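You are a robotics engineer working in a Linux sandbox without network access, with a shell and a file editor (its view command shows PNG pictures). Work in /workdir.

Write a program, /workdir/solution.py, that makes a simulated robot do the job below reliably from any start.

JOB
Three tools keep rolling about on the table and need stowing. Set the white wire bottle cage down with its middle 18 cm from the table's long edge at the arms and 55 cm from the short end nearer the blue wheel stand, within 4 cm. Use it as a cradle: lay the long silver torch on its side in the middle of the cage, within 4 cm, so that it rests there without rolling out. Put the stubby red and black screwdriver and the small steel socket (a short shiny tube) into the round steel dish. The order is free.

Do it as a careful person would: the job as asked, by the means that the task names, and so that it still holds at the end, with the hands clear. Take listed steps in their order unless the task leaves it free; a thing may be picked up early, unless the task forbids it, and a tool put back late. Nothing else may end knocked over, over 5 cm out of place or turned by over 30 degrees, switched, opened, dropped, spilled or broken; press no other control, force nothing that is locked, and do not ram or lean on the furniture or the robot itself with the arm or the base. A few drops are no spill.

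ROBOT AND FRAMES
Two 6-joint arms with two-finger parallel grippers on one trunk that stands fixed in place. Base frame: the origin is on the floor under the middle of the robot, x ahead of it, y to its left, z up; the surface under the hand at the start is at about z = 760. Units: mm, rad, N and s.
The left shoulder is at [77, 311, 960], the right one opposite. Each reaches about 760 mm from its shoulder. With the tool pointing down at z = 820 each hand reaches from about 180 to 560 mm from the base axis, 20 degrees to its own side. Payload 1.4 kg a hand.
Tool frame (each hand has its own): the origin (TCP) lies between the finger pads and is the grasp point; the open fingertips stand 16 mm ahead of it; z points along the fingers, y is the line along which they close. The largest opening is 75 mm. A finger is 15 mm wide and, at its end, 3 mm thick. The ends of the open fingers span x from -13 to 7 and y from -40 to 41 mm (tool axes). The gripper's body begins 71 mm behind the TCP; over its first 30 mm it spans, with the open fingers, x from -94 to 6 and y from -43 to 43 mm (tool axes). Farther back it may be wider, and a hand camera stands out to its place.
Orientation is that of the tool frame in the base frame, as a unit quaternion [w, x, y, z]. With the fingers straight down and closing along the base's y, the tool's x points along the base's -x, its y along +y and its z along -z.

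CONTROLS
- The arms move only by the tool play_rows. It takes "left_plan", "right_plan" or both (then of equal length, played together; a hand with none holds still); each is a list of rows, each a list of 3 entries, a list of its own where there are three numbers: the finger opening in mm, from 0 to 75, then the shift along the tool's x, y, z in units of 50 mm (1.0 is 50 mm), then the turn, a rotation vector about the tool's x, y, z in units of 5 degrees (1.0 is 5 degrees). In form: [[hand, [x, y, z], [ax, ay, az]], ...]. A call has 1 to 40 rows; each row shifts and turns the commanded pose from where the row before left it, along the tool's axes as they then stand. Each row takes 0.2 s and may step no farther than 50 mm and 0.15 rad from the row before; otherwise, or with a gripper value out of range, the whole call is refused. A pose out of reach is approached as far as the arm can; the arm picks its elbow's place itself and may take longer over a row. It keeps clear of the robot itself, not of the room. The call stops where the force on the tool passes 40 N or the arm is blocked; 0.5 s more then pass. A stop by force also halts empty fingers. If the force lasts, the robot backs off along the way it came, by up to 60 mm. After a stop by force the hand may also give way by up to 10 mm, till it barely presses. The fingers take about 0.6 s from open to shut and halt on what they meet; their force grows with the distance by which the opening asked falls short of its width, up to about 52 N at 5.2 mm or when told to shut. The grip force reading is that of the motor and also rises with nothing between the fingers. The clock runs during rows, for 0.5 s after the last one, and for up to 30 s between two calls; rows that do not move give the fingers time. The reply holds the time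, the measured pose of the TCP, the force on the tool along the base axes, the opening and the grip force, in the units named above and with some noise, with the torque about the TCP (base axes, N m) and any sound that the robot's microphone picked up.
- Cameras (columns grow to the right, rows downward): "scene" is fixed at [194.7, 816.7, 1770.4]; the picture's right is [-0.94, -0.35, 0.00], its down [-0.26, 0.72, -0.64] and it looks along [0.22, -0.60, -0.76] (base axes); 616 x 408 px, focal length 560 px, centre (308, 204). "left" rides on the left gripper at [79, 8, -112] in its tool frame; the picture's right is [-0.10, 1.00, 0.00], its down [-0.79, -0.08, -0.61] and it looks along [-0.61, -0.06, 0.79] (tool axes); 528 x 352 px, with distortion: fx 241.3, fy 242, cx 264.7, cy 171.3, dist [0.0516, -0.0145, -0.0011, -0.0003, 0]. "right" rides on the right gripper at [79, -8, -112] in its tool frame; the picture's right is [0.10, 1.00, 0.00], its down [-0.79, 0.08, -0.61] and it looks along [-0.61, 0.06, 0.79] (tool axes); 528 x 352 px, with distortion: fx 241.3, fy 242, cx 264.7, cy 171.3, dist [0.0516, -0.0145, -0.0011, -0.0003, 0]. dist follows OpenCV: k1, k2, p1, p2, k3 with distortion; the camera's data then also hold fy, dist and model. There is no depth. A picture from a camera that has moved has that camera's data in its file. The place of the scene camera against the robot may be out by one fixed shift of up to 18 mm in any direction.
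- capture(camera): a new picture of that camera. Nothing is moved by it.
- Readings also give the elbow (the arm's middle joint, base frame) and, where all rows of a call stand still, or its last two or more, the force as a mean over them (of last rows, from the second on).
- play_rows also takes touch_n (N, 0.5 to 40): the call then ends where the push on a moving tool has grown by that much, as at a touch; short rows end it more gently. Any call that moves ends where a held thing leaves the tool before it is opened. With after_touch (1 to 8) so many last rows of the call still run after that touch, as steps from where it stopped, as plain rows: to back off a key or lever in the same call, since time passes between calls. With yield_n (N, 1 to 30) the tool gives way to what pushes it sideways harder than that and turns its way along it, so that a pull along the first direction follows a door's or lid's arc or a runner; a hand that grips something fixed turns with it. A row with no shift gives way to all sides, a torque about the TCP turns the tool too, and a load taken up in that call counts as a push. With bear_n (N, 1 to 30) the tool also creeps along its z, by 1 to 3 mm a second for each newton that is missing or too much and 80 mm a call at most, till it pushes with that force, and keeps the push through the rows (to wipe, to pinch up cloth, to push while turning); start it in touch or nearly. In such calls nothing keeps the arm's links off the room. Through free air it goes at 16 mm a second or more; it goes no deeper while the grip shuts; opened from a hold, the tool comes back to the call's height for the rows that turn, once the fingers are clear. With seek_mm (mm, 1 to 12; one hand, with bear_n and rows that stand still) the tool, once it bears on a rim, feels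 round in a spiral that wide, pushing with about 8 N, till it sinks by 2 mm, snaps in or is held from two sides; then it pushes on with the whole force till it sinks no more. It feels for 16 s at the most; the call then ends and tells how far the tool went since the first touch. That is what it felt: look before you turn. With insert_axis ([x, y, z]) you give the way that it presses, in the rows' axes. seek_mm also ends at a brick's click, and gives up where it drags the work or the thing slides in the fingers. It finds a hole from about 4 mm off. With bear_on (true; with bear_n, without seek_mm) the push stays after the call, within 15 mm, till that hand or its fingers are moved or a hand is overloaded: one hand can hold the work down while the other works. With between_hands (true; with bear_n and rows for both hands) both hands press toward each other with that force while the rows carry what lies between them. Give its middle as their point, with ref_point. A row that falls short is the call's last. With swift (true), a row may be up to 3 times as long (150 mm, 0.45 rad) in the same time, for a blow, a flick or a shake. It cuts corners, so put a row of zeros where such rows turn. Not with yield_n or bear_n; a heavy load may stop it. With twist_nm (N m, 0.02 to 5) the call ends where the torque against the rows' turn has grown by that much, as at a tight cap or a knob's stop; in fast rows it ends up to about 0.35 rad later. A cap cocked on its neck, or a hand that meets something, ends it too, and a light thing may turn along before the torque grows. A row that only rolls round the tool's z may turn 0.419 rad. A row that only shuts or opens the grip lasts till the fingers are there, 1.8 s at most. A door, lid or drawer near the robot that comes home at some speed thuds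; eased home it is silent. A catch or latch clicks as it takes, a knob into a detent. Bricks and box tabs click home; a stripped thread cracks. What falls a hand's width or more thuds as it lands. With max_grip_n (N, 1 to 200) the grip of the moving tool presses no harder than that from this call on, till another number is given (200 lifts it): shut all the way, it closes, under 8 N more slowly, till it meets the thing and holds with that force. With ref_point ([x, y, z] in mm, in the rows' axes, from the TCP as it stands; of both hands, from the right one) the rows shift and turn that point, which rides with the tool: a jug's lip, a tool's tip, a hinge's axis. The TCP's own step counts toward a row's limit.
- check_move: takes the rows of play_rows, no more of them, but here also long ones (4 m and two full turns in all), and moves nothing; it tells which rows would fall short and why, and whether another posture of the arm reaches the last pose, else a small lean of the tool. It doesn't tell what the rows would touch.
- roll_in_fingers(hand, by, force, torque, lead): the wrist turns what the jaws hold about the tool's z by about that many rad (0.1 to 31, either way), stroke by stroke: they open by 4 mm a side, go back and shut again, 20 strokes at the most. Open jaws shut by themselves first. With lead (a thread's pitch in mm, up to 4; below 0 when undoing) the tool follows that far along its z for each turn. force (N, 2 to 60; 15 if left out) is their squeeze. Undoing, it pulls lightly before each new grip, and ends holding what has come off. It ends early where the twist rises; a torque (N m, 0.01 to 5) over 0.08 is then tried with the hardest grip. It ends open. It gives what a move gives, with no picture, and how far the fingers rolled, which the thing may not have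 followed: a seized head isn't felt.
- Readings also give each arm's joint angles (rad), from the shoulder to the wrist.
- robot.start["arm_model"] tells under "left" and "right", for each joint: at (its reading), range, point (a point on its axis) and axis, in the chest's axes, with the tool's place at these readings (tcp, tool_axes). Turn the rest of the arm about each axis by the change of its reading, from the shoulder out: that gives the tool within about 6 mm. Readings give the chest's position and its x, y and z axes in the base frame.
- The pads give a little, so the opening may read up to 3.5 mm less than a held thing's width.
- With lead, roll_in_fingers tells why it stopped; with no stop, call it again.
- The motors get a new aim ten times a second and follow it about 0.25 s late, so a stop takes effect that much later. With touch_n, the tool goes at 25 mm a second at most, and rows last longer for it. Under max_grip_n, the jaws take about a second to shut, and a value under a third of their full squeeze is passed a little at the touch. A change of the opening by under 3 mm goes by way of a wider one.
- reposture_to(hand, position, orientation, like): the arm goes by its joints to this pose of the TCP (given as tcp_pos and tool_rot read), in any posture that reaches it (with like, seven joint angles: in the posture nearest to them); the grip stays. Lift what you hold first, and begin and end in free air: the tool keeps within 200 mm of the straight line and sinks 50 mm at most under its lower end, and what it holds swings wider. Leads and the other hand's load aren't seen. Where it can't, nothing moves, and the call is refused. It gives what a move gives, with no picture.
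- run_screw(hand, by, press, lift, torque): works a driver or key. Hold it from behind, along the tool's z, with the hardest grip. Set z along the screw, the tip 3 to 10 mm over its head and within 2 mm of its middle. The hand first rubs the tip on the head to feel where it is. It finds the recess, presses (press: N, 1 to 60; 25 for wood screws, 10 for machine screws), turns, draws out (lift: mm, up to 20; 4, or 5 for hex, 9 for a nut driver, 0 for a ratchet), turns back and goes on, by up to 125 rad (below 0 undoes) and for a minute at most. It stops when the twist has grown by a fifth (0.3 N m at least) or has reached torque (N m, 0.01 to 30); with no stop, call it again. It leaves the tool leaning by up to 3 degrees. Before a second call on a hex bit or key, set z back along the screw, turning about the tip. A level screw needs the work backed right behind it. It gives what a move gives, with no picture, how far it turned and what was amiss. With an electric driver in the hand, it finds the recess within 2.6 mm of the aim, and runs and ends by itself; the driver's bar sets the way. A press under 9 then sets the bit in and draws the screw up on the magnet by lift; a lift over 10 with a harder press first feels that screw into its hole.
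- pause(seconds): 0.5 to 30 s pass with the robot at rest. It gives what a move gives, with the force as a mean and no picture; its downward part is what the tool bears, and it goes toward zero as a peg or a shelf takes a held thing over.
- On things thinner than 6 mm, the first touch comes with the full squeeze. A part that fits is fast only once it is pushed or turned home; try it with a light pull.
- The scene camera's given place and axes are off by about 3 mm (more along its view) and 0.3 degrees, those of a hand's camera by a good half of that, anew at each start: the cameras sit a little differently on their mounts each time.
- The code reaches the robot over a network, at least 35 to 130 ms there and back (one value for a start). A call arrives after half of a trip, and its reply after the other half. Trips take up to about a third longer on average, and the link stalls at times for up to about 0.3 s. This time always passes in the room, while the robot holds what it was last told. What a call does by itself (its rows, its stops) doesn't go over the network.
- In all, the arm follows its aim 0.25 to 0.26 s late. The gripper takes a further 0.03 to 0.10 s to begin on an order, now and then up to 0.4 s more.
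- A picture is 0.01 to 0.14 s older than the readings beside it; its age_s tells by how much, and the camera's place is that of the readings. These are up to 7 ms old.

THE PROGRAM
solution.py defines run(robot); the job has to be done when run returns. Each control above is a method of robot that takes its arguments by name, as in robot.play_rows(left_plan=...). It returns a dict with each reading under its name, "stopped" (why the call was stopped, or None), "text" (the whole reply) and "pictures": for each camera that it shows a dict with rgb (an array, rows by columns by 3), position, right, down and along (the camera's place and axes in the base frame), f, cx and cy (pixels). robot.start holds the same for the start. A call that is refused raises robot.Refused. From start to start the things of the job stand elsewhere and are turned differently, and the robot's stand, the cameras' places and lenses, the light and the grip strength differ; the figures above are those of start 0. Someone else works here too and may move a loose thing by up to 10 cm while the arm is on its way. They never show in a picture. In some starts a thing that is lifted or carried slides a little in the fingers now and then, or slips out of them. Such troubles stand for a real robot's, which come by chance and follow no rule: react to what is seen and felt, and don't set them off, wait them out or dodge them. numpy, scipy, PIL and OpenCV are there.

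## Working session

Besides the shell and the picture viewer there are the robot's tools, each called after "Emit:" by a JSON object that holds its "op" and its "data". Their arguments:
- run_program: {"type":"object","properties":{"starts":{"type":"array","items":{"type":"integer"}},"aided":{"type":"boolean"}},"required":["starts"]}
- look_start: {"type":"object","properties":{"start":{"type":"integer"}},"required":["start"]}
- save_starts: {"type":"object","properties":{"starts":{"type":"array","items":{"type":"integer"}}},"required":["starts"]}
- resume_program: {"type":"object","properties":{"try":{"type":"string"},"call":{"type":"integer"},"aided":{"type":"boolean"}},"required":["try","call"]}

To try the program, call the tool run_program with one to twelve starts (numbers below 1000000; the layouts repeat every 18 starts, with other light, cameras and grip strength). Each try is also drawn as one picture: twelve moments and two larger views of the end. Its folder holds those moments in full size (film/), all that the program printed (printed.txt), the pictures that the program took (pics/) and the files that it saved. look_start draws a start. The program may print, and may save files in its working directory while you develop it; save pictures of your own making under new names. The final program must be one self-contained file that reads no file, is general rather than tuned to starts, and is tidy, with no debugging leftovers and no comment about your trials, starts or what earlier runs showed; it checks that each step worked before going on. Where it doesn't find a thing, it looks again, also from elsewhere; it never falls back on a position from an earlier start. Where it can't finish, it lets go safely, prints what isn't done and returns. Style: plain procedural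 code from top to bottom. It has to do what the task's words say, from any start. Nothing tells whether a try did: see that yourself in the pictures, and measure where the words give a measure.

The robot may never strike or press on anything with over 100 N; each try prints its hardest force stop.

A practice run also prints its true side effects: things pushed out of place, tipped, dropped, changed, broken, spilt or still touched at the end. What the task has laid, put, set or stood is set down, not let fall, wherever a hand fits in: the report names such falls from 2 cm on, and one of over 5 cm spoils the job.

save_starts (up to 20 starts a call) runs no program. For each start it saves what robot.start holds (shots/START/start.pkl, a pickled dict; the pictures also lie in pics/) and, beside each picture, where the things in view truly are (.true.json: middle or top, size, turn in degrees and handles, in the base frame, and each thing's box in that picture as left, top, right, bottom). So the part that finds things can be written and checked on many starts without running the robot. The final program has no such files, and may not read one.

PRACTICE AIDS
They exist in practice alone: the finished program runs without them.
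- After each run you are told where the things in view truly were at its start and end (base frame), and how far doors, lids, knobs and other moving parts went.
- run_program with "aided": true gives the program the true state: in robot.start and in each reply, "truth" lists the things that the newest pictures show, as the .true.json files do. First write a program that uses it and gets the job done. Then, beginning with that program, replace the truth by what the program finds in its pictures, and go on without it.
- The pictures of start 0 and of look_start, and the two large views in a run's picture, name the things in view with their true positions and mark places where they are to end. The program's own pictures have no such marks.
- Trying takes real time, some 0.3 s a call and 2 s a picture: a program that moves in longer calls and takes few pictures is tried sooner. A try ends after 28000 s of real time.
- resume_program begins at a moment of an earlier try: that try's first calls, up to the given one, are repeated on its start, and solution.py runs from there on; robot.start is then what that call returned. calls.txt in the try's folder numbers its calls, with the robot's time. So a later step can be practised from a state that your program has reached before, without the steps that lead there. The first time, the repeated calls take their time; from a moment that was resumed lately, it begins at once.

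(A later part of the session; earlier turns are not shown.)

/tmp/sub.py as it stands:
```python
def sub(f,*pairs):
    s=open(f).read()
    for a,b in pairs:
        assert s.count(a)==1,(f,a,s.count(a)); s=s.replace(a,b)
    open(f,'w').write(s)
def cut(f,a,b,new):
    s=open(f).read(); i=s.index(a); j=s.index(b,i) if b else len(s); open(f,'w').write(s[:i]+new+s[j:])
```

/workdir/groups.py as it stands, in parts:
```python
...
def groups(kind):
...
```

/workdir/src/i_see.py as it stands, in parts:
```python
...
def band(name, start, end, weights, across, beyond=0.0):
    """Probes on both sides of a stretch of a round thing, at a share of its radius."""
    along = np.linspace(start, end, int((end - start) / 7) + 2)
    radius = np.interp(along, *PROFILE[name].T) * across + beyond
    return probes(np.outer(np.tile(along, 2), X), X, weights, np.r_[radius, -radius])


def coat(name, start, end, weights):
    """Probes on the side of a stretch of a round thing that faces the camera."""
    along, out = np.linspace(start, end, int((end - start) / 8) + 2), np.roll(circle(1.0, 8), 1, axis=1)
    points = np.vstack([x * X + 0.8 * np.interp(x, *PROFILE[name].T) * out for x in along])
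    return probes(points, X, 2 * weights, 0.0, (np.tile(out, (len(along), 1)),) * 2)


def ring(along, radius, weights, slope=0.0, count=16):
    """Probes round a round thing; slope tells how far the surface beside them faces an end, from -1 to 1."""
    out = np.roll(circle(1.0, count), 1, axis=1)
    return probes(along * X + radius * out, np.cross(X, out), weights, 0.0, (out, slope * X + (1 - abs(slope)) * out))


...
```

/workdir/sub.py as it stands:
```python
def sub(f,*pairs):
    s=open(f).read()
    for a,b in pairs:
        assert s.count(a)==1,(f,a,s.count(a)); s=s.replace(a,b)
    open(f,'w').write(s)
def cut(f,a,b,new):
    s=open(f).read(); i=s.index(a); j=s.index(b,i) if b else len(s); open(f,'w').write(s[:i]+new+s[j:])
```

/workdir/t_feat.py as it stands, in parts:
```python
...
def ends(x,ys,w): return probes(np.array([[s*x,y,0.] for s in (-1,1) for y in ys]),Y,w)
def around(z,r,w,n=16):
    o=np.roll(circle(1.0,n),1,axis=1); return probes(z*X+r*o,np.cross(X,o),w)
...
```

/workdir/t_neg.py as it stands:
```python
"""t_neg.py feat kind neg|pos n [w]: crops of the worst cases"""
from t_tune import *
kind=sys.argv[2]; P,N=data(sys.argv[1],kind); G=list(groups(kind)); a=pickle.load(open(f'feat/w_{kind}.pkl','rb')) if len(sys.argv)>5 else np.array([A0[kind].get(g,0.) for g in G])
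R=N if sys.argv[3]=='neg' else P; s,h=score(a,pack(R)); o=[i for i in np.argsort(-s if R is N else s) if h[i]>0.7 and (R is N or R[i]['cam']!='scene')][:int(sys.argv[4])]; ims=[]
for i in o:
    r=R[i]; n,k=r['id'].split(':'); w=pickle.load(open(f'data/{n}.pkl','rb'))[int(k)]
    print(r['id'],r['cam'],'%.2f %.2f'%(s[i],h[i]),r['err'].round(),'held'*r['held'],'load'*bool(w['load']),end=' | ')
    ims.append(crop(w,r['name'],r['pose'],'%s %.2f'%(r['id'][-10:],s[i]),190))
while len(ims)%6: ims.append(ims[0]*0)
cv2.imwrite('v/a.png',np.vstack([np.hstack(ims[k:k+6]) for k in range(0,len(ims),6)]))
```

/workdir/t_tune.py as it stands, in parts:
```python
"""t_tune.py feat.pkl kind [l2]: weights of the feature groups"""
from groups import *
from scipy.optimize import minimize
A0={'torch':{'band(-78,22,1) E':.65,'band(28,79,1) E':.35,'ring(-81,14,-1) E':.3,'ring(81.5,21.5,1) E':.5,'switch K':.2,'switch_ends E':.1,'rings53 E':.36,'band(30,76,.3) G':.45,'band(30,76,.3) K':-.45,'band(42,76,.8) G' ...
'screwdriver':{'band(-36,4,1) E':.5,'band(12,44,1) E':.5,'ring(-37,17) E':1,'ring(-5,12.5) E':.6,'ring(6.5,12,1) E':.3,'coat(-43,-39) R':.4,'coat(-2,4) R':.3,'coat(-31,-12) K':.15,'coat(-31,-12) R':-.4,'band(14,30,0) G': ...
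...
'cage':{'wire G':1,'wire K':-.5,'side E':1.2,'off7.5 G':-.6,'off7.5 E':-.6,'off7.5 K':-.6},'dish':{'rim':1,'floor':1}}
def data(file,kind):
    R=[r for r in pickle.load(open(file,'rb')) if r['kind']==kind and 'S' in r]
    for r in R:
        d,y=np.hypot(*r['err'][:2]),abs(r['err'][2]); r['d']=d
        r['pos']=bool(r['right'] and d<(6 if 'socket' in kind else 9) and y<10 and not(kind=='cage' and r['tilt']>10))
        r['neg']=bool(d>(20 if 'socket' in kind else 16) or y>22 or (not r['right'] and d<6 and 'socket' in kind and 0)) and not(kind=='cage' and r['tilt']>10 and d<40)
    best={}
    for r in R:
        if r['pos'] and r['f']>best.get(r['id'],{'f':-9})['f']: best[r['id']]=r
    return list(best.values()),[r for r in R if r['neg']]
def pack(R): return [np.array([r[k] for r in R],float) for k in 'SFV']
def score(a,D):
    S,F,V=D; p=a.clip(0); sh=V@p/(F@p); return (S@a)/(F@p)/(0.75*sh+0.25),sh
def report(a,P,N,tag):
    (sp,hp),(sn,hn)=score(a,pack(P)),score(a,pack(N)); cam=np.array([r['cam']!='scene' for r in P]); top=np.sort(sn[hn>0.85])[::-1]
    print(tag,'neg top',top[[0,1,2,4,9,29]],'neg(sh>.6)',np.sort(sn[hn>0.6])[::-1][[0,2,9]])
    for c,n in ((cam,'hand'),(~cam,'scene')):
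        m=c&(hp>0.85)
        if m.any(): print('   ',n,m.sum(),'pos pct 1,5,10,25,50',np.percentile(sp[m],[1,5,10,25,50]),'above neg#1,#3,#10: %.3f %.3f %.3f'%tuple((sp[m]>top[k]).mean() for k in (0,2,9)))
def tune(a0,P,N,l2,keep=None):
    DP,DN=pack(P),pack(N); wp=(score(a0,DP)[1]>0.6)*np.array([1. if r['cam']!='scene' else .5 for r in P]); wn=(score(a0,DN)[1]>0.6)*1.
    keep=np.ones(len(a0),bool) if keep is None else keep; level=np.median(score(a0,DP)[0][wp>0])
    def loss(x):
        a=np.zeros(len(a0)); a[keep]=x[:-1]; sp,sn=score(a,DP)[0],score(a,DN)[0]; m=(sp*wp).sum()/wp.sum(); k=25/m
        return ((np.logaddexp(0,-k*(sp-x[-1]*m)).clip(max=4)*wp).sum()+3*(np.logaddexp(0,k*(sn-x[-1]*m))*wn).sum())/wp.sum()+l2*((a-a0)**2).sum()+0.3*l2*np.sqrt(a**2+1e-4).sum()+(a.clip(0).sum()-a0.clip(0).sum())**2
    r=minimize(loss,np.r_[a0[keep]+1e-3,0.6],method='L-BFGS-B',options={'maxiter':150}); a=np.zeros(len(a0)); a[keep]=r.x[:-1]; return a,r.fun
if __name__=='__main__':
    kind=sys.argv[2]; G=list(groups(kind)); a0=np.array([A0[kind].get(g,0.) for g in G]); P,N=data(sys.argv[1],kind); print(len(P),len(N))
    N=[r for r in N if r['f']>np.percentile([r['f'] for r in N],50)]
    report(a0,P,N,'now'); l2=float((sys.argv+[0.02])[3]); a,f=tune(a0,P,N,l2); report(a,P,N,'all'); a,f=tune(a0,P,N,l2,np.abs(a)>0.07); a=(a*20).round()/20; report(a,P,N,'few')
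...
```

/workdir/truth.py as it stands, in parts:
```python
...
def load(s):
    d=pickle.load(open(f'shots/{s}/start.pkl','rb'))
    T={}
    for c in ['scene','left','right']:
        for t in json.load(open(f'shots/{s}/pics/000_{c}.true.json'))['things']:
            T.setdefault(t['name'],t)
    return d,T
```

View /workdir/v/a.png

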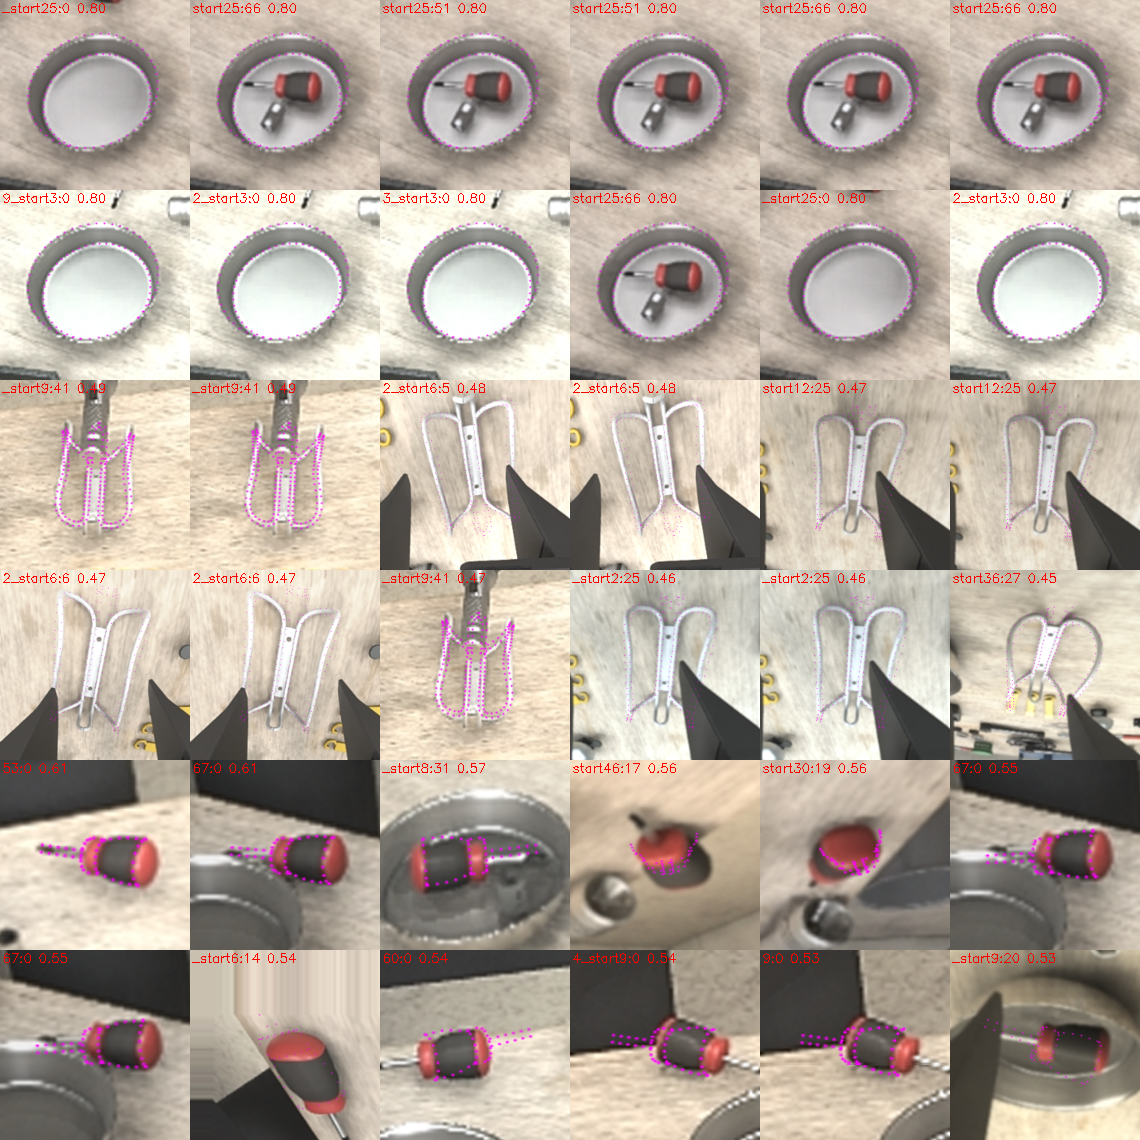

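```bash
cd /workdir; export OMP_NUM_THREADS=1; python - <<'E'
from sub import *
cut('t_tune.py','def data(file','def pack','''def data(file,kind):
    R=[r for r in pickle.load(open(file,'rb')) if r['kind']==kind and 'S' in r]; far={'cage':90,'dish':60,'torch':110,'screwdriver':70}.get(kind,25); best={}
    for r in R:
        d,y=np.hypot(*r['err'][:2]),abs(r['err'][2]); r['d']=d; r['y']=y
        if r['right'] and d<(6 if 'socket' in kind else 9) and y<10 and not(kind=='cage' and r['tilt']>10) and r['f']>best.get(r['id'],{'f':-9})['f']: best[r['id']]=r
    P=list(best.values()); k={r['id']:i for i,r in enumerate(P)}
    data.near=[(k[r['id']],r) for r in R if r['id'] in k and r['d']<=far and (r['d']>14 or r['y']>20)]
    return P,[r for r in R if r['d']>far and (r['known'] or kind!='dish')]
''')
sub('t_tune.py',
("    for c,n in ((cam","""    if data.near:
        k=np.array([i for i,_ in data.near]); s2=score(a,pack([r for _,r in data.near]))[0]; m=hp[k]>0.6; print('    views where a near miss wins',len(set(k[m&(s2>sp[k])])),'within .03',len(set(k[m&(s2>sp[k]-0.03)])),'of',(hp>0.6).sum())
    for c,n in ((cam"""),
("    def loss(x):","    k2=np.array([i for i,_ in data.near],int); D2=pack([r for _,r in data.near]) if len(k2) else None\n    def loss(x):"),
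("k=25/m\n","k=25/abs(m)\n        near=(np.logaddexp(0,k*(score(a,D2)[0]-sp[k2])+1)*wp[k2]).sum()/wp.sum() if D2 else 0\n"),
("return ((np.logaddexp","return near+((np.logaddexp"),
("sh=V@p/(F@p); return (S@a)/(F@p)","sh=V@p/(F@p+1e-6); return (S@a)/(F@p+1e-6)"),
("options={'maxiter':150}","bounds=[(v-.6,v+.6) for v in a0[keep]]+[(.3,.9)],options={'maxiter':150}"))
E
for k in torch screwdriver socket 'lying socket' cage dish; do echo "== $k"; python t_tune.py feat/g.pkl "$k"; done
```

```text
== torch
468 2889
now neg top [0.38 0.38 0.37 0.36 0.34 0.32] neg(sh>.6) [0.45 0.44 0.42]
    views where a near miss wins 2 within .03 7 of 400
    hand 163 pos pct 1,5,10,25,50 [0.28 0.36 0.4  0.44 0.49] above neg#1,#3,#10: 0.933 0.939 0.951
    scene 126 pos pct 1,5,10,25,50 [0.38 0.42 0.44 0.47 0.5 ] above neg#1,#3,#10: 0.968 0.992 0.992
all neg top [0.23 0.23 0.22 0.22 0.21 0.19] neg(sh>.6) [0.25 0.25 0.23]
    views where a near miss wins 0 within .03 4 of 351
    hand 152 pos pct 1,5,10,25,50 [0.23 0.26 0.28 0.32 0.36] above neg#1,#3,#10: 0.987 0.993 0.993
    scene 125 pos pct 1,5,10,25,50 [0.24 0.28 0.3  0.31 0.34] above neg#1,#3,#10: 0.992 0.992 1.000
few neg top [0.25 0.24 0.24 0.23 0.22 0.2 ] neg(sh>.6) [0.26 0.25 0.24]
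    views where a near miss wins 0 within .03 4 of 351
    hand 151 pos pct 1,5,10,25,50 [0.24 0.27 0.29 0.34 0.37] above neg#1,#3,#10: 0.980 0.987 0.993
    scene 125 pos pct 1,5,10,25,50 [0.26 0.29 0.31 0.33 0.35] above neg#1,#3,#10: 0.992 0.992 1.000
{'band(-78,22,1) E': 0.6, 'ring(-81,14,-1) E': 0.2, 'ring(81.5,21.5,1) E': 0.55, 'switch K': 0.15, 'switch_ends E': 0.15, 'rings53 E': 0.15, 'ring41 E': -0.15, 'band(30,76,.3) G': 0.25, 'band(30,76,.3) K': -0.1, 'band(42,76,.8) G': -0.15, 'band(42,76,.8) K': -0.3, 'band(-74,-10,.3) G': 0.3, 'band(-74,-10,.3) K': 0.25, 'band(-74,-10,.3) E': -0.15, 'band(-74,-10,.7) G': -0.1, 'band(-74,-10,.7) K': -0.45, 'band(-74,78,1,4) G': -0.7, 'band(-74,78,1,9) G': 0.25, 'band(-74,78,1,9) E': 0.1, 'ends(92) G': -0.15, 'ends(92) B': 0.2}
== screwdriver
478 3247
now neg top [0.49 0.46 0.46 0.45 0.43 0.41] neg(sh>.6) [0.5  0.46 0.43]
    views where a near miss wins 1 within .03 3 of 416
    hand 250 pos pct 1,5,10,25,50 [0.52 0.55 0.59 0.71 0.78] above neg#1,#3,#10: 0.992 1.000 1.000
    scene 130 pos pct 1,5,10,25,50 [0.45 0.51 0.53 0.56 0.61] above neg#1,#3,#10: 0.962 0.985 1.000
all neg top [0.39 0.38 0.38 0.37 0.34 0.3 ] neg(sh>.6) [0.39 0.38 0.34]
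    views where a near miss wins 0 within .03 1 of 416
    hand 253 pos pct 1,5,10,25,50 [0.6  0.66 0.68 0.74 0.78] above neg#1,#3,#10: 1.000 1.000 1.000
    scene 130 pos pct 1,5,10,25,50 [0.55 0.57 0.58 0.63 0.67] above neg#1,#3,#10: 1.000 1.000 1.000
few neg top [0.39 0.38 0.38 0.37 0.34 0.31] neg(sh>.6) [0.39 0.38 0.34]
    views where a near miss wins 0 within .03 1 of 416
    hand 253 pos pct 1,5,10,25,50 [0.6  0.66 0.68 0.75 0.79] above neg#1,#3,#10: 1.000 1.000 1.000
    scene 131 pos pct 1,5,10,25,50 [0.55 0.57 0.59 0.63 0.67] above neg#1,#3,#10: 1.000 1.000 1.000
{'band(-36,4,1) E': 0.45, 'band(12,44,1) E': 0.2, 'ring(-37,17) E': 0.85, 'ring(-37,17,-.5) E': 0.05, 'ring(-5,12.5) E': 0.45, 'ring(6.5,12,1) E': 0.5, 'coat(-43,-39) R': 0.2, 'ring(-44,9,-.6) R': 0.3, 'coat(-2,4) R': 0.6, 'coat(-31,-12) K': 0.25, 'coat(-31,-12) R': -0.5, 'band(14,30,0) B': 0.15, 'band(-40,4,1,5) K': -0.1, 'band(16,44,1,6) K': -0.15}
== socket
430 4050
now neg top [0.42 0.42 0.41 0.4  0.38 0.35] neg(sh>.6) [0.47 0.46 0.4 ]
    views where a near miss wins 3 within .03 4 of 385
    hand 233 pos pct 1,5,10,25,50 [0.29 0.39 0.43 0.51 0.6 ] above neg#1,#3,#10: 0.914 0.923 0.953
    scene 109 pos pct 1,5,10,25,50 [0.14 0.24 0.33 0.48 0.54] above neg#1,#3,#10: 0.817 0.826 0.835
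all neg top [0.31 0.3  0.3  0.29 0.29 0.27] neg(sh>.6) [0.33 0.31 0.29]
    views where a near miss wins 3 within .03 4 of 378
    hand 226 pos pct 1,5,10,25,50 [0.26 0.33 0.36 0.42 0.46] above neg#1,#3,#10: 0.969 0.978 0.978
    scene 108 pos pct 1,5,10,25,50 [0.14 0.28 0.33 0.38 0.41] above neg#1,#3,#10: 0.935 0.944 0.944
few neg top [0.33 0.31 0.31 0.3  0.3  0.28] neg(sh>.6) [0.33 0.32 0.3 ]
    views where a near miss wins 3 within .03 3 of 378
    hand 226 pos pct 1,5,10,25,50 [0.25 0.33 0.36 0.42 0.47] above neg#1,#3,#10: 0.951 0.973 0.978
    scene 108 pos pct 1,5,10,25,50 [0.15 0.28 0.34 0.39 0.44] above neg#1,#3,#10: 0.917 0.944 0.944
{'ring(14,9,1) E': 0.45, 'ring(14,6.8,1) E': 0.25, 'ring(-14,9,-1) E': 0.65, 'band(-11,11,1) E': 0.4, 'band(13,14,.5) K': 0.05, 'band(-10,-3,.4) K': -0.25, 'around(10,17) B': -0.15, 'around(10,17) K': 0.15, 'around(0,26) B': -0.15, 'around(0,26) G': 0.25, 'around(0,26) K': 0.05}
== lying socket
56 2238
now neg top [0.5  0.5  0.48 0.46 0.45 0.42] neg(sh>.6) [0.56 0.5  0.48]
    hand 45 pos pct 1,5,10,25,50 [0.34 0.35 0.37 0.42 0.48] above neg#1,#3,#10: 0.422 0.511 0.622
    scene 7 pos pct 1,5,10,25,50 [0.4  0.4  0.41 0.43 0.45] above neg#1,#3,#10: 0.000 0.429 0.571
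all neg top [ 0.01  0.01  0.01  0.01  0.   -0.03] neg(sh>.6) [0.01 0.01 0.01]
    hand 45 pos pct 1,5,10,25,50 [-0.1  -0.08 -0.07  0.01  0.04] above neg#1,#3,#10: 0.733 0.756 0.756
    scene 7 pos pct 1,5,10,25,50 [-0.05 -0.04 -0.04 -0.03 -0.02] above neg#1,#3,#10: 0.143 0.143 0.143
few neg top [ 0.04  0.04  0.01 -0.   -0.02 -0.04] neg(sh>.6) [0.04 0.02 0.01]
    hand 45 pos pct 1,5,10,25,50 [-0.12 -0.11 -0.07 -0.04  0.02] above neg#1,#3,#10: 0.422 0.533 0.622
    scene 7 pos pct 1,5,10,25,50 [-0.08 -0.08 -0.08 -0.07 -0.07] above neg#1,#3,#10: 0.000 0.000 0.000
{'rings(14,9) E': 0.7, 'band(-10,10,.3) G': 0.25, 'band(-10,10,.3) K': -0.25, 'band(-10,10,.3) B': -0.3, 'band(-10,10,.3) E': 0.2, 'band(-10,10,.3) R': 0.6, 'band(-10,10,.7) G': -0.3, 'band(-12,12,1,7) B': 0.05, 'band(-12,12,1,7) G': -0.35, 'band(-12,12,1,7) K': -0.2, 'ends(24) B': -0.2, 'ends(24) G': -0.5, 'band(-16,16,1,16) B': -0.3}
== cage
413 2944
now neg top [0.22 0.2  0.2  0.19 0.18 0.16] neg(sh>.6) [0.24 0.23 0.22]
    views where a near miss wins 0 within .03 2 of 316
    hand 84 pos pct 1,5,10,25,50 [0.21 0.3  0.39 0.46 0.52] above neg#1,#3,#10: 0.976 1.000 1.000
    scene 134 pos pct 1,5,10,25,50 [0.17 0.27 0.33 0.38 0.42] above neg#1,#3,#10: 0.978 0.978 0.978
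all neg top [0.21 0.16 0.16 0.11 0.1  0.08] neg(sh>.6) [0.21 0.19 0.16]
    views where a near miss wins 0 within .03 3 of 316
    hand 84 pos pct 1,5,10,25,50 [0.2  0.29 0.35 0.44 0.49] above neg#1,#3,#10: 0.976 1.000 1.000
    scene 134 pos pct 1,5,10,25,50 [0.15 0.24 0.28 0.34 0.38] above neg#1,#3,#10: 0.970 0.978 1.000
few neg top [0.21 0.16 0.15 0.11 0.1  0.08] neg(sh>.6) [0.21 0.19 0.16]
    views where a near miss wins 0 within .03 3 of 316
    hand 84 pos pct 1,5,10,25,50 [0.2  0.29 0.35 0.44 0.49] above neg#1,#3,#10: 0.976 1.000 1.000
    scene 134 pos pct 1,5,10,25,50 [0.15 0.24 0.27 0.34 0.38] above neg#1,#3,#10: 0.970 0.978 1.000
{'wire G': 0.95, 'wire K': -0.55, 'side E': 1.25, 'off7.5 G': -0.95, 'off7.5 E': -0.75, 'off7.5 K': -0.7}
== dish
478 2174
now neg top [0.45 0.44 0.44 0.43 0.4  0.36] neg(sh>.6) [0.52 0.52 0.44]
    views where a near miss wins 0 within .03 0 of 308
    hand 87 pos pct 1,5,10,25,50 [0.45 0.57 0.66 0.71 0.79] above neg#1,#3,#10: 0.977 0.989 1.000
    scene 91 pos pct 1,5,10,25,50 [0.52 0.56 0.57 0.61 0.64] above neg#1,#3,#10: 1.000 1.000 1.000
all neg top [0.48 0.48 0.48 0.46 0.42 0.36] neg(sh>.6) [0.48 0.48 0.47]
    views where a near miss wins 0 within .03 0 of 306
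    hand 75 pos pct 1,5,10,25,50 [0.53 0.61 0.65 0.71 0.76] above neg#1,#3,#10: 1.000 1.000 1.000
    scene 91 pos pct 1,5,10,25,50 [0.58 0.59 0.6  0.63 0.66] above neg#1,#3,#10: 1.000 1.000 1.000
few neg top [0.48 0.48 0.48 0.46 0.42 0.36] neg(sh>.6) [0.48 0.48 0.47]
    views where a near miss wins 0 within .03 0 of 306
    hand 75 pos pct 1,5,10,25,50 [0.54 0.61 0.65 0.71 0.76] above neg#1,#3,#10: 1.000 1.000 1.000
    scene 91 pos pct 1,5,10,25,50 [0.58 0.59 0.6  0.63 0.66] above neg#1,#3,#10: 1.000 1.000 1.000
{'rim': 1.4, 'floor': 0.6}
```

```bash
cd /workdir; export OMP_NUM_THREADS=1; python - <<'E'
from sub import *
sub('t_tune.py',
("m=(sp*wp).sum()/wp.sum(); k=25/abs(m)\n","m=level; k=45\n"),
("bounds=[(v-.6,v+.6) for v in a0[keep]]+[(.3,.9)]","bounds=[b for b,k in zip(BOUNDS,keep) if k]+[(.1,1.2)]"),
("    N=[r for r","""    out=lambda g:any(s in g for s in (',1,4)',',1,9)',',1,5)',',1,6)',',1,7)',',1,16)','around','ends(','off7'))
    BOUNDS=[(-1.5,0) if out(g) or g[-1]=='R' and kind!='screwdriver' else (0,1.5) if g[-1]=='E' and (g.startswith('ring') or ',1)' in g) else (-1,1.5) for g in G]
    N=[r for r"""),("a0[keep]+1e-3","a0[keep]"))
E
for k in torch screwdriver socket 'lying socket'; do for l in 0.02 0.06; do echo "== $k $l"; python t_tune.py feat/g.pkl "$k" $l | tail -n 5 | grep -v '^ *scene.*xx'; done; done
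```

```text
== torch 0.02
few neg top [0.33 0.32 0.32 0.31 0.3  0.27] neg(sh>.6) [0.37 0.35 0.33]
    views where a near miss wins 0 within .03 0 of 354
    hand 157 pos pct 1,5,10,25,50 [0.32 0.36 0.4  0.46 0.5 ] above neg#1,#3,#10: 0.981 0.987 0.994
    scene 126 pos pct 1,5,10,25,50 [0.32 0.39 0.42 0.45 0.48] above neg#1,#3,#10: 0.984 0.984 1.000
{'band(-78,22,1) E': 0.9, 'ring(-81,14,-1) E': 0.3, 'ring(81.5,21.5,1) E': 0.9, 'switch K': 0.2, 'switch_ends E': 0.2, 'rings53 E': 0.05, 'band(30,76,.3) G': 0.4, 'band(42,76,.8) G': -0.2, 'band(42,76,.8) K': -0.35, 'band(-74,-10,.3) G': 0.35, 'band(-74,-10,.3) E': -0.15, 'band(-74,-10,.7) G': -0.15, 'band(-74,-10,.7) K': -0.3, 'band(-74,78,1,4) G': -0.7}
== torch 0.06
few neg top [0.35 0.34 0.33 0.32 0.31 0.28] neg(sh>.6) [0.39 0.35 0.33]
    views where a near miss wins 0 within .03 0 of 357
    hand 156 pos pct 1,5,10,25,50 [0.34 0.37 0.4  0.46 0.51] above neg#1,#3,#10: 0.962 0.994 0.994
    scene 126 pos pct 1,5,10,25,50 [0.33 0.39 0.42 0.45 0.49] above neg#1,#3,#10: 0.984 0.984 1.000
{'band(-78,22,1) E': 0.85, 'ring(-81,14,-1) E': 0.3, 'ring(81.5,21.5,1) E': 0.85, 'switch K': 0.2, 'switch_ends E': 0.2, 'rings53 E': 0.15, 'band(30,76,.3) G': 0.4, 'band(30,76,.3) K': -0.1, 'band(42,76,.8) G': -0.15, 'band(42,76,.8) K': -0.25, 'band(-74,-10,.3) G': 0.3, 'band(-74,-10,.3) E': -0.1, 'band(-74,-10,.7) G': -0.1, 'band(-74,-10,.7) K': -0.15, 'band(-74,78,1,4) G': -0.75}
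== screwdriver 0.02
few neg top [0.41 0.4  0.39 0.38 0.36 0.34] neg(sh>.6) [0.42 0.4  0.37]
    views where a near miss wins 0 within .03 1 of 416
    hand 253 pos pct 1,5,10,25,50 [0.58 0.65 0.66 0.74 0.79] above neg#1,#3,#10: 1.000 1.000 1.000
    scene 130 pos pct 1,5,10,25,50 [0.54 0.56 0.57 0.62 0.67] above neg#1,#3,#10: 1.000 1.000 1.000
{'band(-36,4,1) E': 0.45, 'band(12,44,1) E': 0.25, 'ring(-37,17) E': 0.85, 'ring(-5,12.5) E': 0.4, 'ring(6.5,12,1) E': 0.5, 'coat(-43,-39) R': 0.35, 'ring(-44,9,-.6) R': 0.2, 'coat(-2,4) R': 0.55, 'coat(-31,-12) K': 0.25, 'coat(-31,-12) R': -0.55, 'band(14,30,0) B': 0.2, 'band(-40,4,1,5) K': -0.1, 'band(16,44,1,6) K': -0.1}
== screwdriver 0.06
few neg top [0.41 0.4  0.39 0.39 0.38 0.35] neg(sh>.6) [0.42 0.4  0.38]
    views where a near miss wins 1 within .03 1 of 415
    hand 252 pos pct 1,5,10,25,50 [0.58 0.65 0.66 0.74 0.79] above neg#1,#3,#10: 1.000 1.000 1.000
    scene 130 pos pct 1,5,10,25,50 [0.54 0.56 0.58 0.62 0.67] above neg#1,#3,#10: 1.000 1.000 1.000
{'band(-36,4,1) E': 0.45, 'band(12,44,1) E': 0.3, 'ring(-37,17) E': 0.9, 'ring(-5,12.5) E': 0.5, 'ring(6.5,12,1) E': 0.4, 'coat(-43,-39) R': 0.35, 'ring(-44,9,-.6) R': 0.2, 'coat(-2,4) R': 0.5, 'coat(-31,-12) K': 0.2, 'coat(-31,-12) R': -0.4, 'band(14,30,0) B': 0.1}
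== socket 0.02
few neg top [0.43 0.42 0.42 0.41 0.4  0.38] neg(sh>.6) [0.48 0.46 0.41]
    views where a near miss wins 2 within .03 2 of 383
    hand 236 pos pct 1,5,10,25,50 [0.35 0.44 0.49 0.55 0.62] above neg#1,#3,#10: 0.962 0.966 0.975
    scene 109 pos pct 1,5,10,25,50 [0.22 0.34 0.45 0.51 0.57] above neg#1,#3,#10: 0.908 0.927 0.936
{'ring(14,9,1) E': 0.35, 'ring(14,6.8,1) E': 0.35, 'ring(-14,9,-1) E': 0.8, 'band(-11,11,1) E': 0.4, 'band(13,14,.5) G': 0.1, 'band(13,14,.5) K': 0.15, 'band(13,14,.5) B': 0.1, 'band(-10,-3,.4) G': 0.1, 'band(-10,-3,.4) K': -0.3, 'around(0,26) B': -0.15}
== socket 0.06
few neg top [0.42 0.42 0.42 0.41 0.4  0.38] neg(sh>.6) [0.47 0.42 0.41]
    views where a near miss wins 2 within .03 3 of 383
    hand 235 pos pct 1,5,10,25,50 [0.33 0.44 0.48 0.54 0.61] above neg#1,#3,#10: 0.962 0.962 0.970
    scene 109 pos pct 1,5,10,25,50 [0.19 0.32 0.43 0.5  0.55] above neg#1,#3,#10: 0.908 0.908 0.917
{'ring(14,9,1) E': 0.35, 'ring(14,6.8,1) E': 0.35, 'ring(-14,9,-1) E': 0.8, 'band(-11,11,1) E': 0.4, 'band(13,14,.5) G': 0.1, 'band(13,14,.5) K': 0.15, 'band(-10,-3,.4) G': 0.1, 'band(-10,-3,.4) K': -0.3, 'around(10,17) B': -0.1}
== lying socket 0.02
    scene 7 pos pct 1,5,10,25,50 [0.38 0.38 0.39 0.4  0.42] above neg#1,#3,#10: 0.714 1.000 1.000
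few neg top [0.39 0.37 0.37 0.34 0.33 0.31] neg(sh>.6) [0.39 0.37 0.35]
    hand 45 pos pct 1,5,10,25,50 [0.34 0.37 0.39 0.42 0.48] above neg#1,#3,#10: 0.889 0.933 0.978
    scene 7 pos pct 1,5,10,25,50 [0.38 0.39 0.39 0.4  0.42] above neg#1,#3,#10: 0.857 1.000 1.000
{'band(-11,11,1) E': 0.4, 'rings(14,9) E': 0.9, 'band(-10,10,.3) G': 0.35, 'band(-10,10,.3) K': -0.55, 'band(-10,10,.3) B': 0.2, 'band(-10,10,.7) G': -0.4, 'band(-10,10,.7) K': -0.35, 'band(-12,12,1,7) G': -0.1, 'ends(24) G': -0.15, 'band(-16,16,1,16) B': -0.35}
== lying socket 0.06
    scene 7 pos pct 1,5,10,25,50 [0.39 0.39 0.39 0.41 0.42] above neg#1,#3,#10: 0.714 1.000 1.000
few neg top [0.42 0.37 0.37 0.36 0.35 0.33] neg(sh>.6) [0.42 0.4  0.37]
    hand 45 pos pct 1,5,10,25,50 [0.35 0.39 0.41 0.44 0.49] above neg#1,#3,#10: 0.867 0.956 0.978
    scene 7 pos pct 1,5,10,25,50 [0.4  0.4  0.41 0.42 0.43] above neg#1,#3,#10: 0.714 1.000 1.000
{'band(-11,11,1) E': 0.4, 'rings(14,9) E': 0.85, 'band(-10,10,.3) G': 0.35, 'band(-10,10,.3) K': -0.5, 'band(-10,10,.3) B': 0.2, 'band(-10,10,.7) G': -0.35, 'band(-10,10,.7) K': -0.3, 'band(-12,12,1,7) G': -0.1, 'ends(24) G': -0.15, 'band(-16,16,1,16) B': -0.35}
```

```bash
cd /workdir; export OMP_NUM_THREADS=1; cat > t_w.py <<'E'
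from t_tune import *
W={'torch':{'band(-78,22,1) E':.85,'band(28,79,1) E':.1,'ring(-81,14,-1) E':.3,'ring(81.5,21.5,1) E':.85,'switch K':.2,'switch_ends E':.2,'rings53 E':.21,'band(30,76,.3) G':.4,'band(30,76,.3) K':-.1,'band(42,76,.8) G':-.15,'band(42,76,.8) K':-.25,'band(-74,-10,.3) G':.25,'band(-74,-10,.3) E':-.1,'band(-74,-10,.7) K':-.2,'band(-74,78,1,4) G':-.75},
'screwdriver':{'band(-36,4,1) E':.45,'band(12,44,1) E':.3,'ring(-37,17) E':.85,'ring(-5,12.5) E':.45,'ring(6.5,12,1) E':.45,'coat(-43,-39) R':.35,'ring(-44,9,-.6) R':.2,'coat(-2,4) R':.55,'coat(-31,-12) K':.25,'coat(-31,-12) R':-.55,'band(14,30,0) B':.15},
'socket':{'ring(14,9,1) E':.35,'ring(14,6.8,1) E':.35,'ring(-14,9,-1) E':.8,'band(-11,11,1) E':.4,'band(13,14,.5) G':.1,'band(13,14,.5) K':.15,'band(-10,-3,.4) G':.1,'band(-10,-3,.4) K':-.3,'around(10,17) B':-.2},
'lying socket':{'band(-11,11,1) E':.4,'rings(14,9) E':.9,'band(-10,10,.3) G':.35,'band(-10,10,.3) K':-.55,'band(-10,10,.3) B':.2,'band(-10,10,.7) G':-.4,'band(-10,10,.7) K':-.35,'ends(24) G':-.2,'band(-16,16,1,16) B':-.35},
'cage':{'wire G':1,'wire K':-.5,'side E':1.2,'off7.5 G':-.8,'off7.5 E':-.7,'off7.5 K':-.7},'dish':{'rim':1.3,'floor':.7}}
A={}
for k in W:
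    A[k]=a=np.array([W[k].get(g,0.) for g in groups(k)]); P,N=data('feat/g.pkl',k); print('==',k); report(a,P,N,''); pickle.dump(a,open(f'feat/w_{k}.pkl','wb'))
    s,h=score(a,pack(P)); m=(h>0.33)&(h<0.85); hd=np.array([r['held'] for r in P]); print('    partial',m.sum(),np.percentile(s[m],[1,5,10,50]),'held',hd.sum(),np.percentile(s[hd&(h>.33)],[1,5,10,50]) if hd.any() else '')
R=[r for r in pickle.load(open('feat/g.pkl','rb')) if r['name']=='socket' and 'S' in r and np.hypot(*r['err'][:2])<25]; B={}
for r in R:
    s,h=score(A[r['kind']],pack([r])); t=r['kind'] if r['right'] else {'socket':'lying socket','lying socket':'socket'}[r['kind']]
    if h[0]>.6: b=B.setdefault((r['id'],t,r['cam']=='scene'),{}); b[r['kind']]=max(b.get(r['kind'],0),s[0])
for t in ('socket','lying socket'):
  for sc in (False,True):
    v=np.array([[b.get('socket',0),b.get('lying socket',0)] for k,b in B.items() if k[1]==t and k[2]==sc]); wrong=v[:,int(t=='socket')]; right=v[:,int(t!='socket')]
    print('true',t,'scene'*sc,len(v),'wrong kind top',np.sort(wrong)[::-1][:6],'wins above .42:',((wrong>right)&(wrong>.42)).sum())
E
python t_w.py; for k in socket 'lying socket' torch; do echo; echo == $k; python t_neg.py feat/g.pkl "$k" neg 12 w; cp v/a.png "v/$k.png"; done; python -c "
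import cv2,numpy as np
cv2.imwrite('v/a.png',np.vstack([cv2.imread(f'v/{k}.png') for k in ('socket','lying socket','torch')]))"
```

```text
== torch
 neg top [0.33 0.33 0.33 0.32 0.31 0.29] neg(sh>.6) [0.39 0.36 0.33]
    views where a near miss wins 0 within .03 0 of 359
    hand 159 pos pct 1,5,10,25,50 [0.34 0.38 0.42 0.47 0.51] above neg#1,#3,#10: 0.994 0.994 0.994
    scene 126 pos pct 1,5,10,25,50 [0.34 0.4  0.43 0.45 0.49] above neg#1,#3,#10: 0.984 0.992 1.000
    partial 177 [0.26 0.31 0.36 0.47] held 59 [0.28 0.31 0.34 0.43]
== screwdriver
 neg top [0.4  0.4  0.39 0.39 0.38 0.35] neg(sh>.6) [0.41 0.4  0.38]
    views where a near miss wins 0 within .03 1 of 415
    hand 253 pos pct 1,5,10,25,50 [0.59 0.64 0.66 0.74 0.79] above neg#1,#3,#10: 1.000 1.000 1.000
    scene 130 pos pct 1,5,10,25,50 [0.55 0.57 0.59 0.63 0.68] above neg#1,#3,#10: 1.000 1.000 1.000
    partial 70 [0.47 0.53 0.54 0.65] held 139 [0.51 0.55 0.59 0.74]
== socket
 neg top [0.39 0.39 0.39 0.39 0.38 0.35] neg(sh>.6) [0.45 0.41 0.39]
    views where a near miss wins 3 within .03 3 of 383
    hand 235 pos pct 1,5,10,25,50 [0.32 0.43 0.46 0.53 0.59] above neg#1,#3,#10: 0.966 0.966 0.974
    scene 109 pos pct 1,5,10,25,50 [0.16 0.31 0.4  0.47 0.53] above neg#1,#3,#10: 0.908 0.908 0.908
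    partial 66 [0.15 0.25 0.26 0.46] held 90 [0.18 0.25 0.28 0.49]
== lying socket
 neg top [0.41 0.37 0.37 0.34 0.33 0.31] neg(sh>.6) [0.41 0.37 0.36]
    hand 45 pos pct 1,5,10,25,50 [0.34 0.37 0.39 0.43 0.48] above neg#1,#3,#10: 0.844 0.933 0.978
    scene 7 pos pct 1,5,10,25,50 [0.38 0.39 0.39 0.4  0.42] above neg#1,#3,#10: 0.714 1.000 1.000
    partial 3 [0.46 0.46 0.46 0.46] held 3 [0.48 0.48 0.49 0.52]
== cage
 neg top [0.21 0.17 0.15 0.15 0.13 0.12] neg(sh>.6) [0.21 0.21 0.19]
    views where a near miss wins 0 within .03 2 of 316
    hand 84 pos pct 1,5,10,25,50 [0.2  0.29 0.37 0.45 0.51] above neg#1,#3,#10: 0.976 1.000 1.000
    scene 134 pos pct 1,5,10,25,50 [0.16 0.26 0.3  0.35 0.4 ] above neg#1,#3,#10: 0.978 1.000 1.000
    partial 173 [0.18 0.28 0.31 0.46] held 0 
== dish
 neg top [0.48 0.47 0.47 0.45 0.42 0.35] neg(sh>.6) [0.49 0.48 0.46]
    views where a near miss wins 0 within .03 0 of 306
    hand 80 pos pct 1,5,10,25,50 [0.52 0.6  0.64 0.71 0.77] above neg#1,#3,#10: 1.000 1.000 1.000
    scene 91 pos pct 1,5,10,25,50 [0.57 0.58 0.59 0.63 0.66] above neg#1,#3,#10: 1.000 1.000 1.000
    partial 282 [0.41 0.49 0.53 0.65] held 0 
true socket  287 wrong kind top [0.42 0.41 0.36 0.35 0.32 0.32] wins above .42: 0
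true socket scene 123 wrong kind top [0.41 0.39 0.39 0.35 0.34 0.3 ] wins above .42: 0
true lying socket  49 wrong kind top [0.37 0.36 0.31 0.3  0.3  0.29] wins above .42: 0
true lying socket scene 10 wrong kind top [0. 0. 0. 0. 0. 0.] wins above .42: 0

== socket
31:0 scene 0.45 0.73 [525. 114.   0.]   | 014_start6:36 left 0.39 1.00 [ 97. 264.   0.]   | 76:0 scene 0.39 1.00 [384. 237.   0.]   | 014_start6:37 left 0.39 1.00 [ 97. 265.   0.]   | 014_start6:29 left 0.39 1.00 [ 88. 230.   0.]   | 017_start17:22 left 0.39 0.85 [132. 246.   0.]   | 67:0 scene 0.39 1.00 [-27.  -4.   0.]   | 015_start2:35 left 0.39 1.00 [140. 195.   0.]   | 013_start3:20 left 0.39 0.85 [ 37. -60.   0.]   | 013_start15:33 left 0.38 1.00 [171. 276.   0.]   | 015_start12:35 left 0.38 1.00 [128. 191.   0.]   | 015_start2:33 left 0.38 1.00 [140. 195.   0.]   | 
== lying socket
012_start6:7 left 0.41 1.00 [229. 697.   0.]   | 24:1 left 0.37 0.81 [231. 686.   0.]   | 24:1 left 0.37 0.81 [231. 686.   0.]   | 014_start13:5 right 0.37 0.92 [401.  15.   0.]   | 014_start13:5 right 0.37 0.92 [401.  15.   0.]   | 014_start10:32 right 0.36 0.81 [ 83. 174.   0.]  load | 015_start12:1 left 0.36 0.80 [200. 731.   0.]   | 015_start12:1 left 0.36 0.80 [200. 731.   0.]   | 013_start15:30 left 0.36 0.78 [ 30. 184.   0.]  load | 013_start15:30 left 0.36 0.78 [ 30. 184.   0.]  load | 013_start3:29 right 0.36 0.72 [120. 115.   0.]   | 18:2 right 0.35 0.85 [291.  78.   0.]   | 
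== torch
016_start5:13 left 0.39 0.79 [ 182.   89. -178.] held  | 016_start5:13 left 0.36 0.79 [184.  88. 179.] held  | 016_start5:13 left 0.34 0.80 [182.  87.  -1.] held  | 014_start16:35 right 0.33 0.99 [ 87. -89. -91.]   | 009_start3:10 left 0.33 0.97 [188. -75. 175.]   | 014_start8:25 left 0.33 1.00 [ 137. -232.   99.]   | 012_start41:4 right 0.32 0.80 [110. 111. 162.]   | 014_start11:19 left 0.32 1.00 [ 181.  133. -132.] held  | 014_start11:3 right 0.32 0.76 [447.  64.  17.]   | 016_start5:5 left 0.32 1.00 [179.  88.   8.] held  | 56:0 scene 0.32 1.00 [ -62.  531. -166.]   | 015_start12:12 left 0.32 0.79 [ 301. -154. -157.]   | 
```

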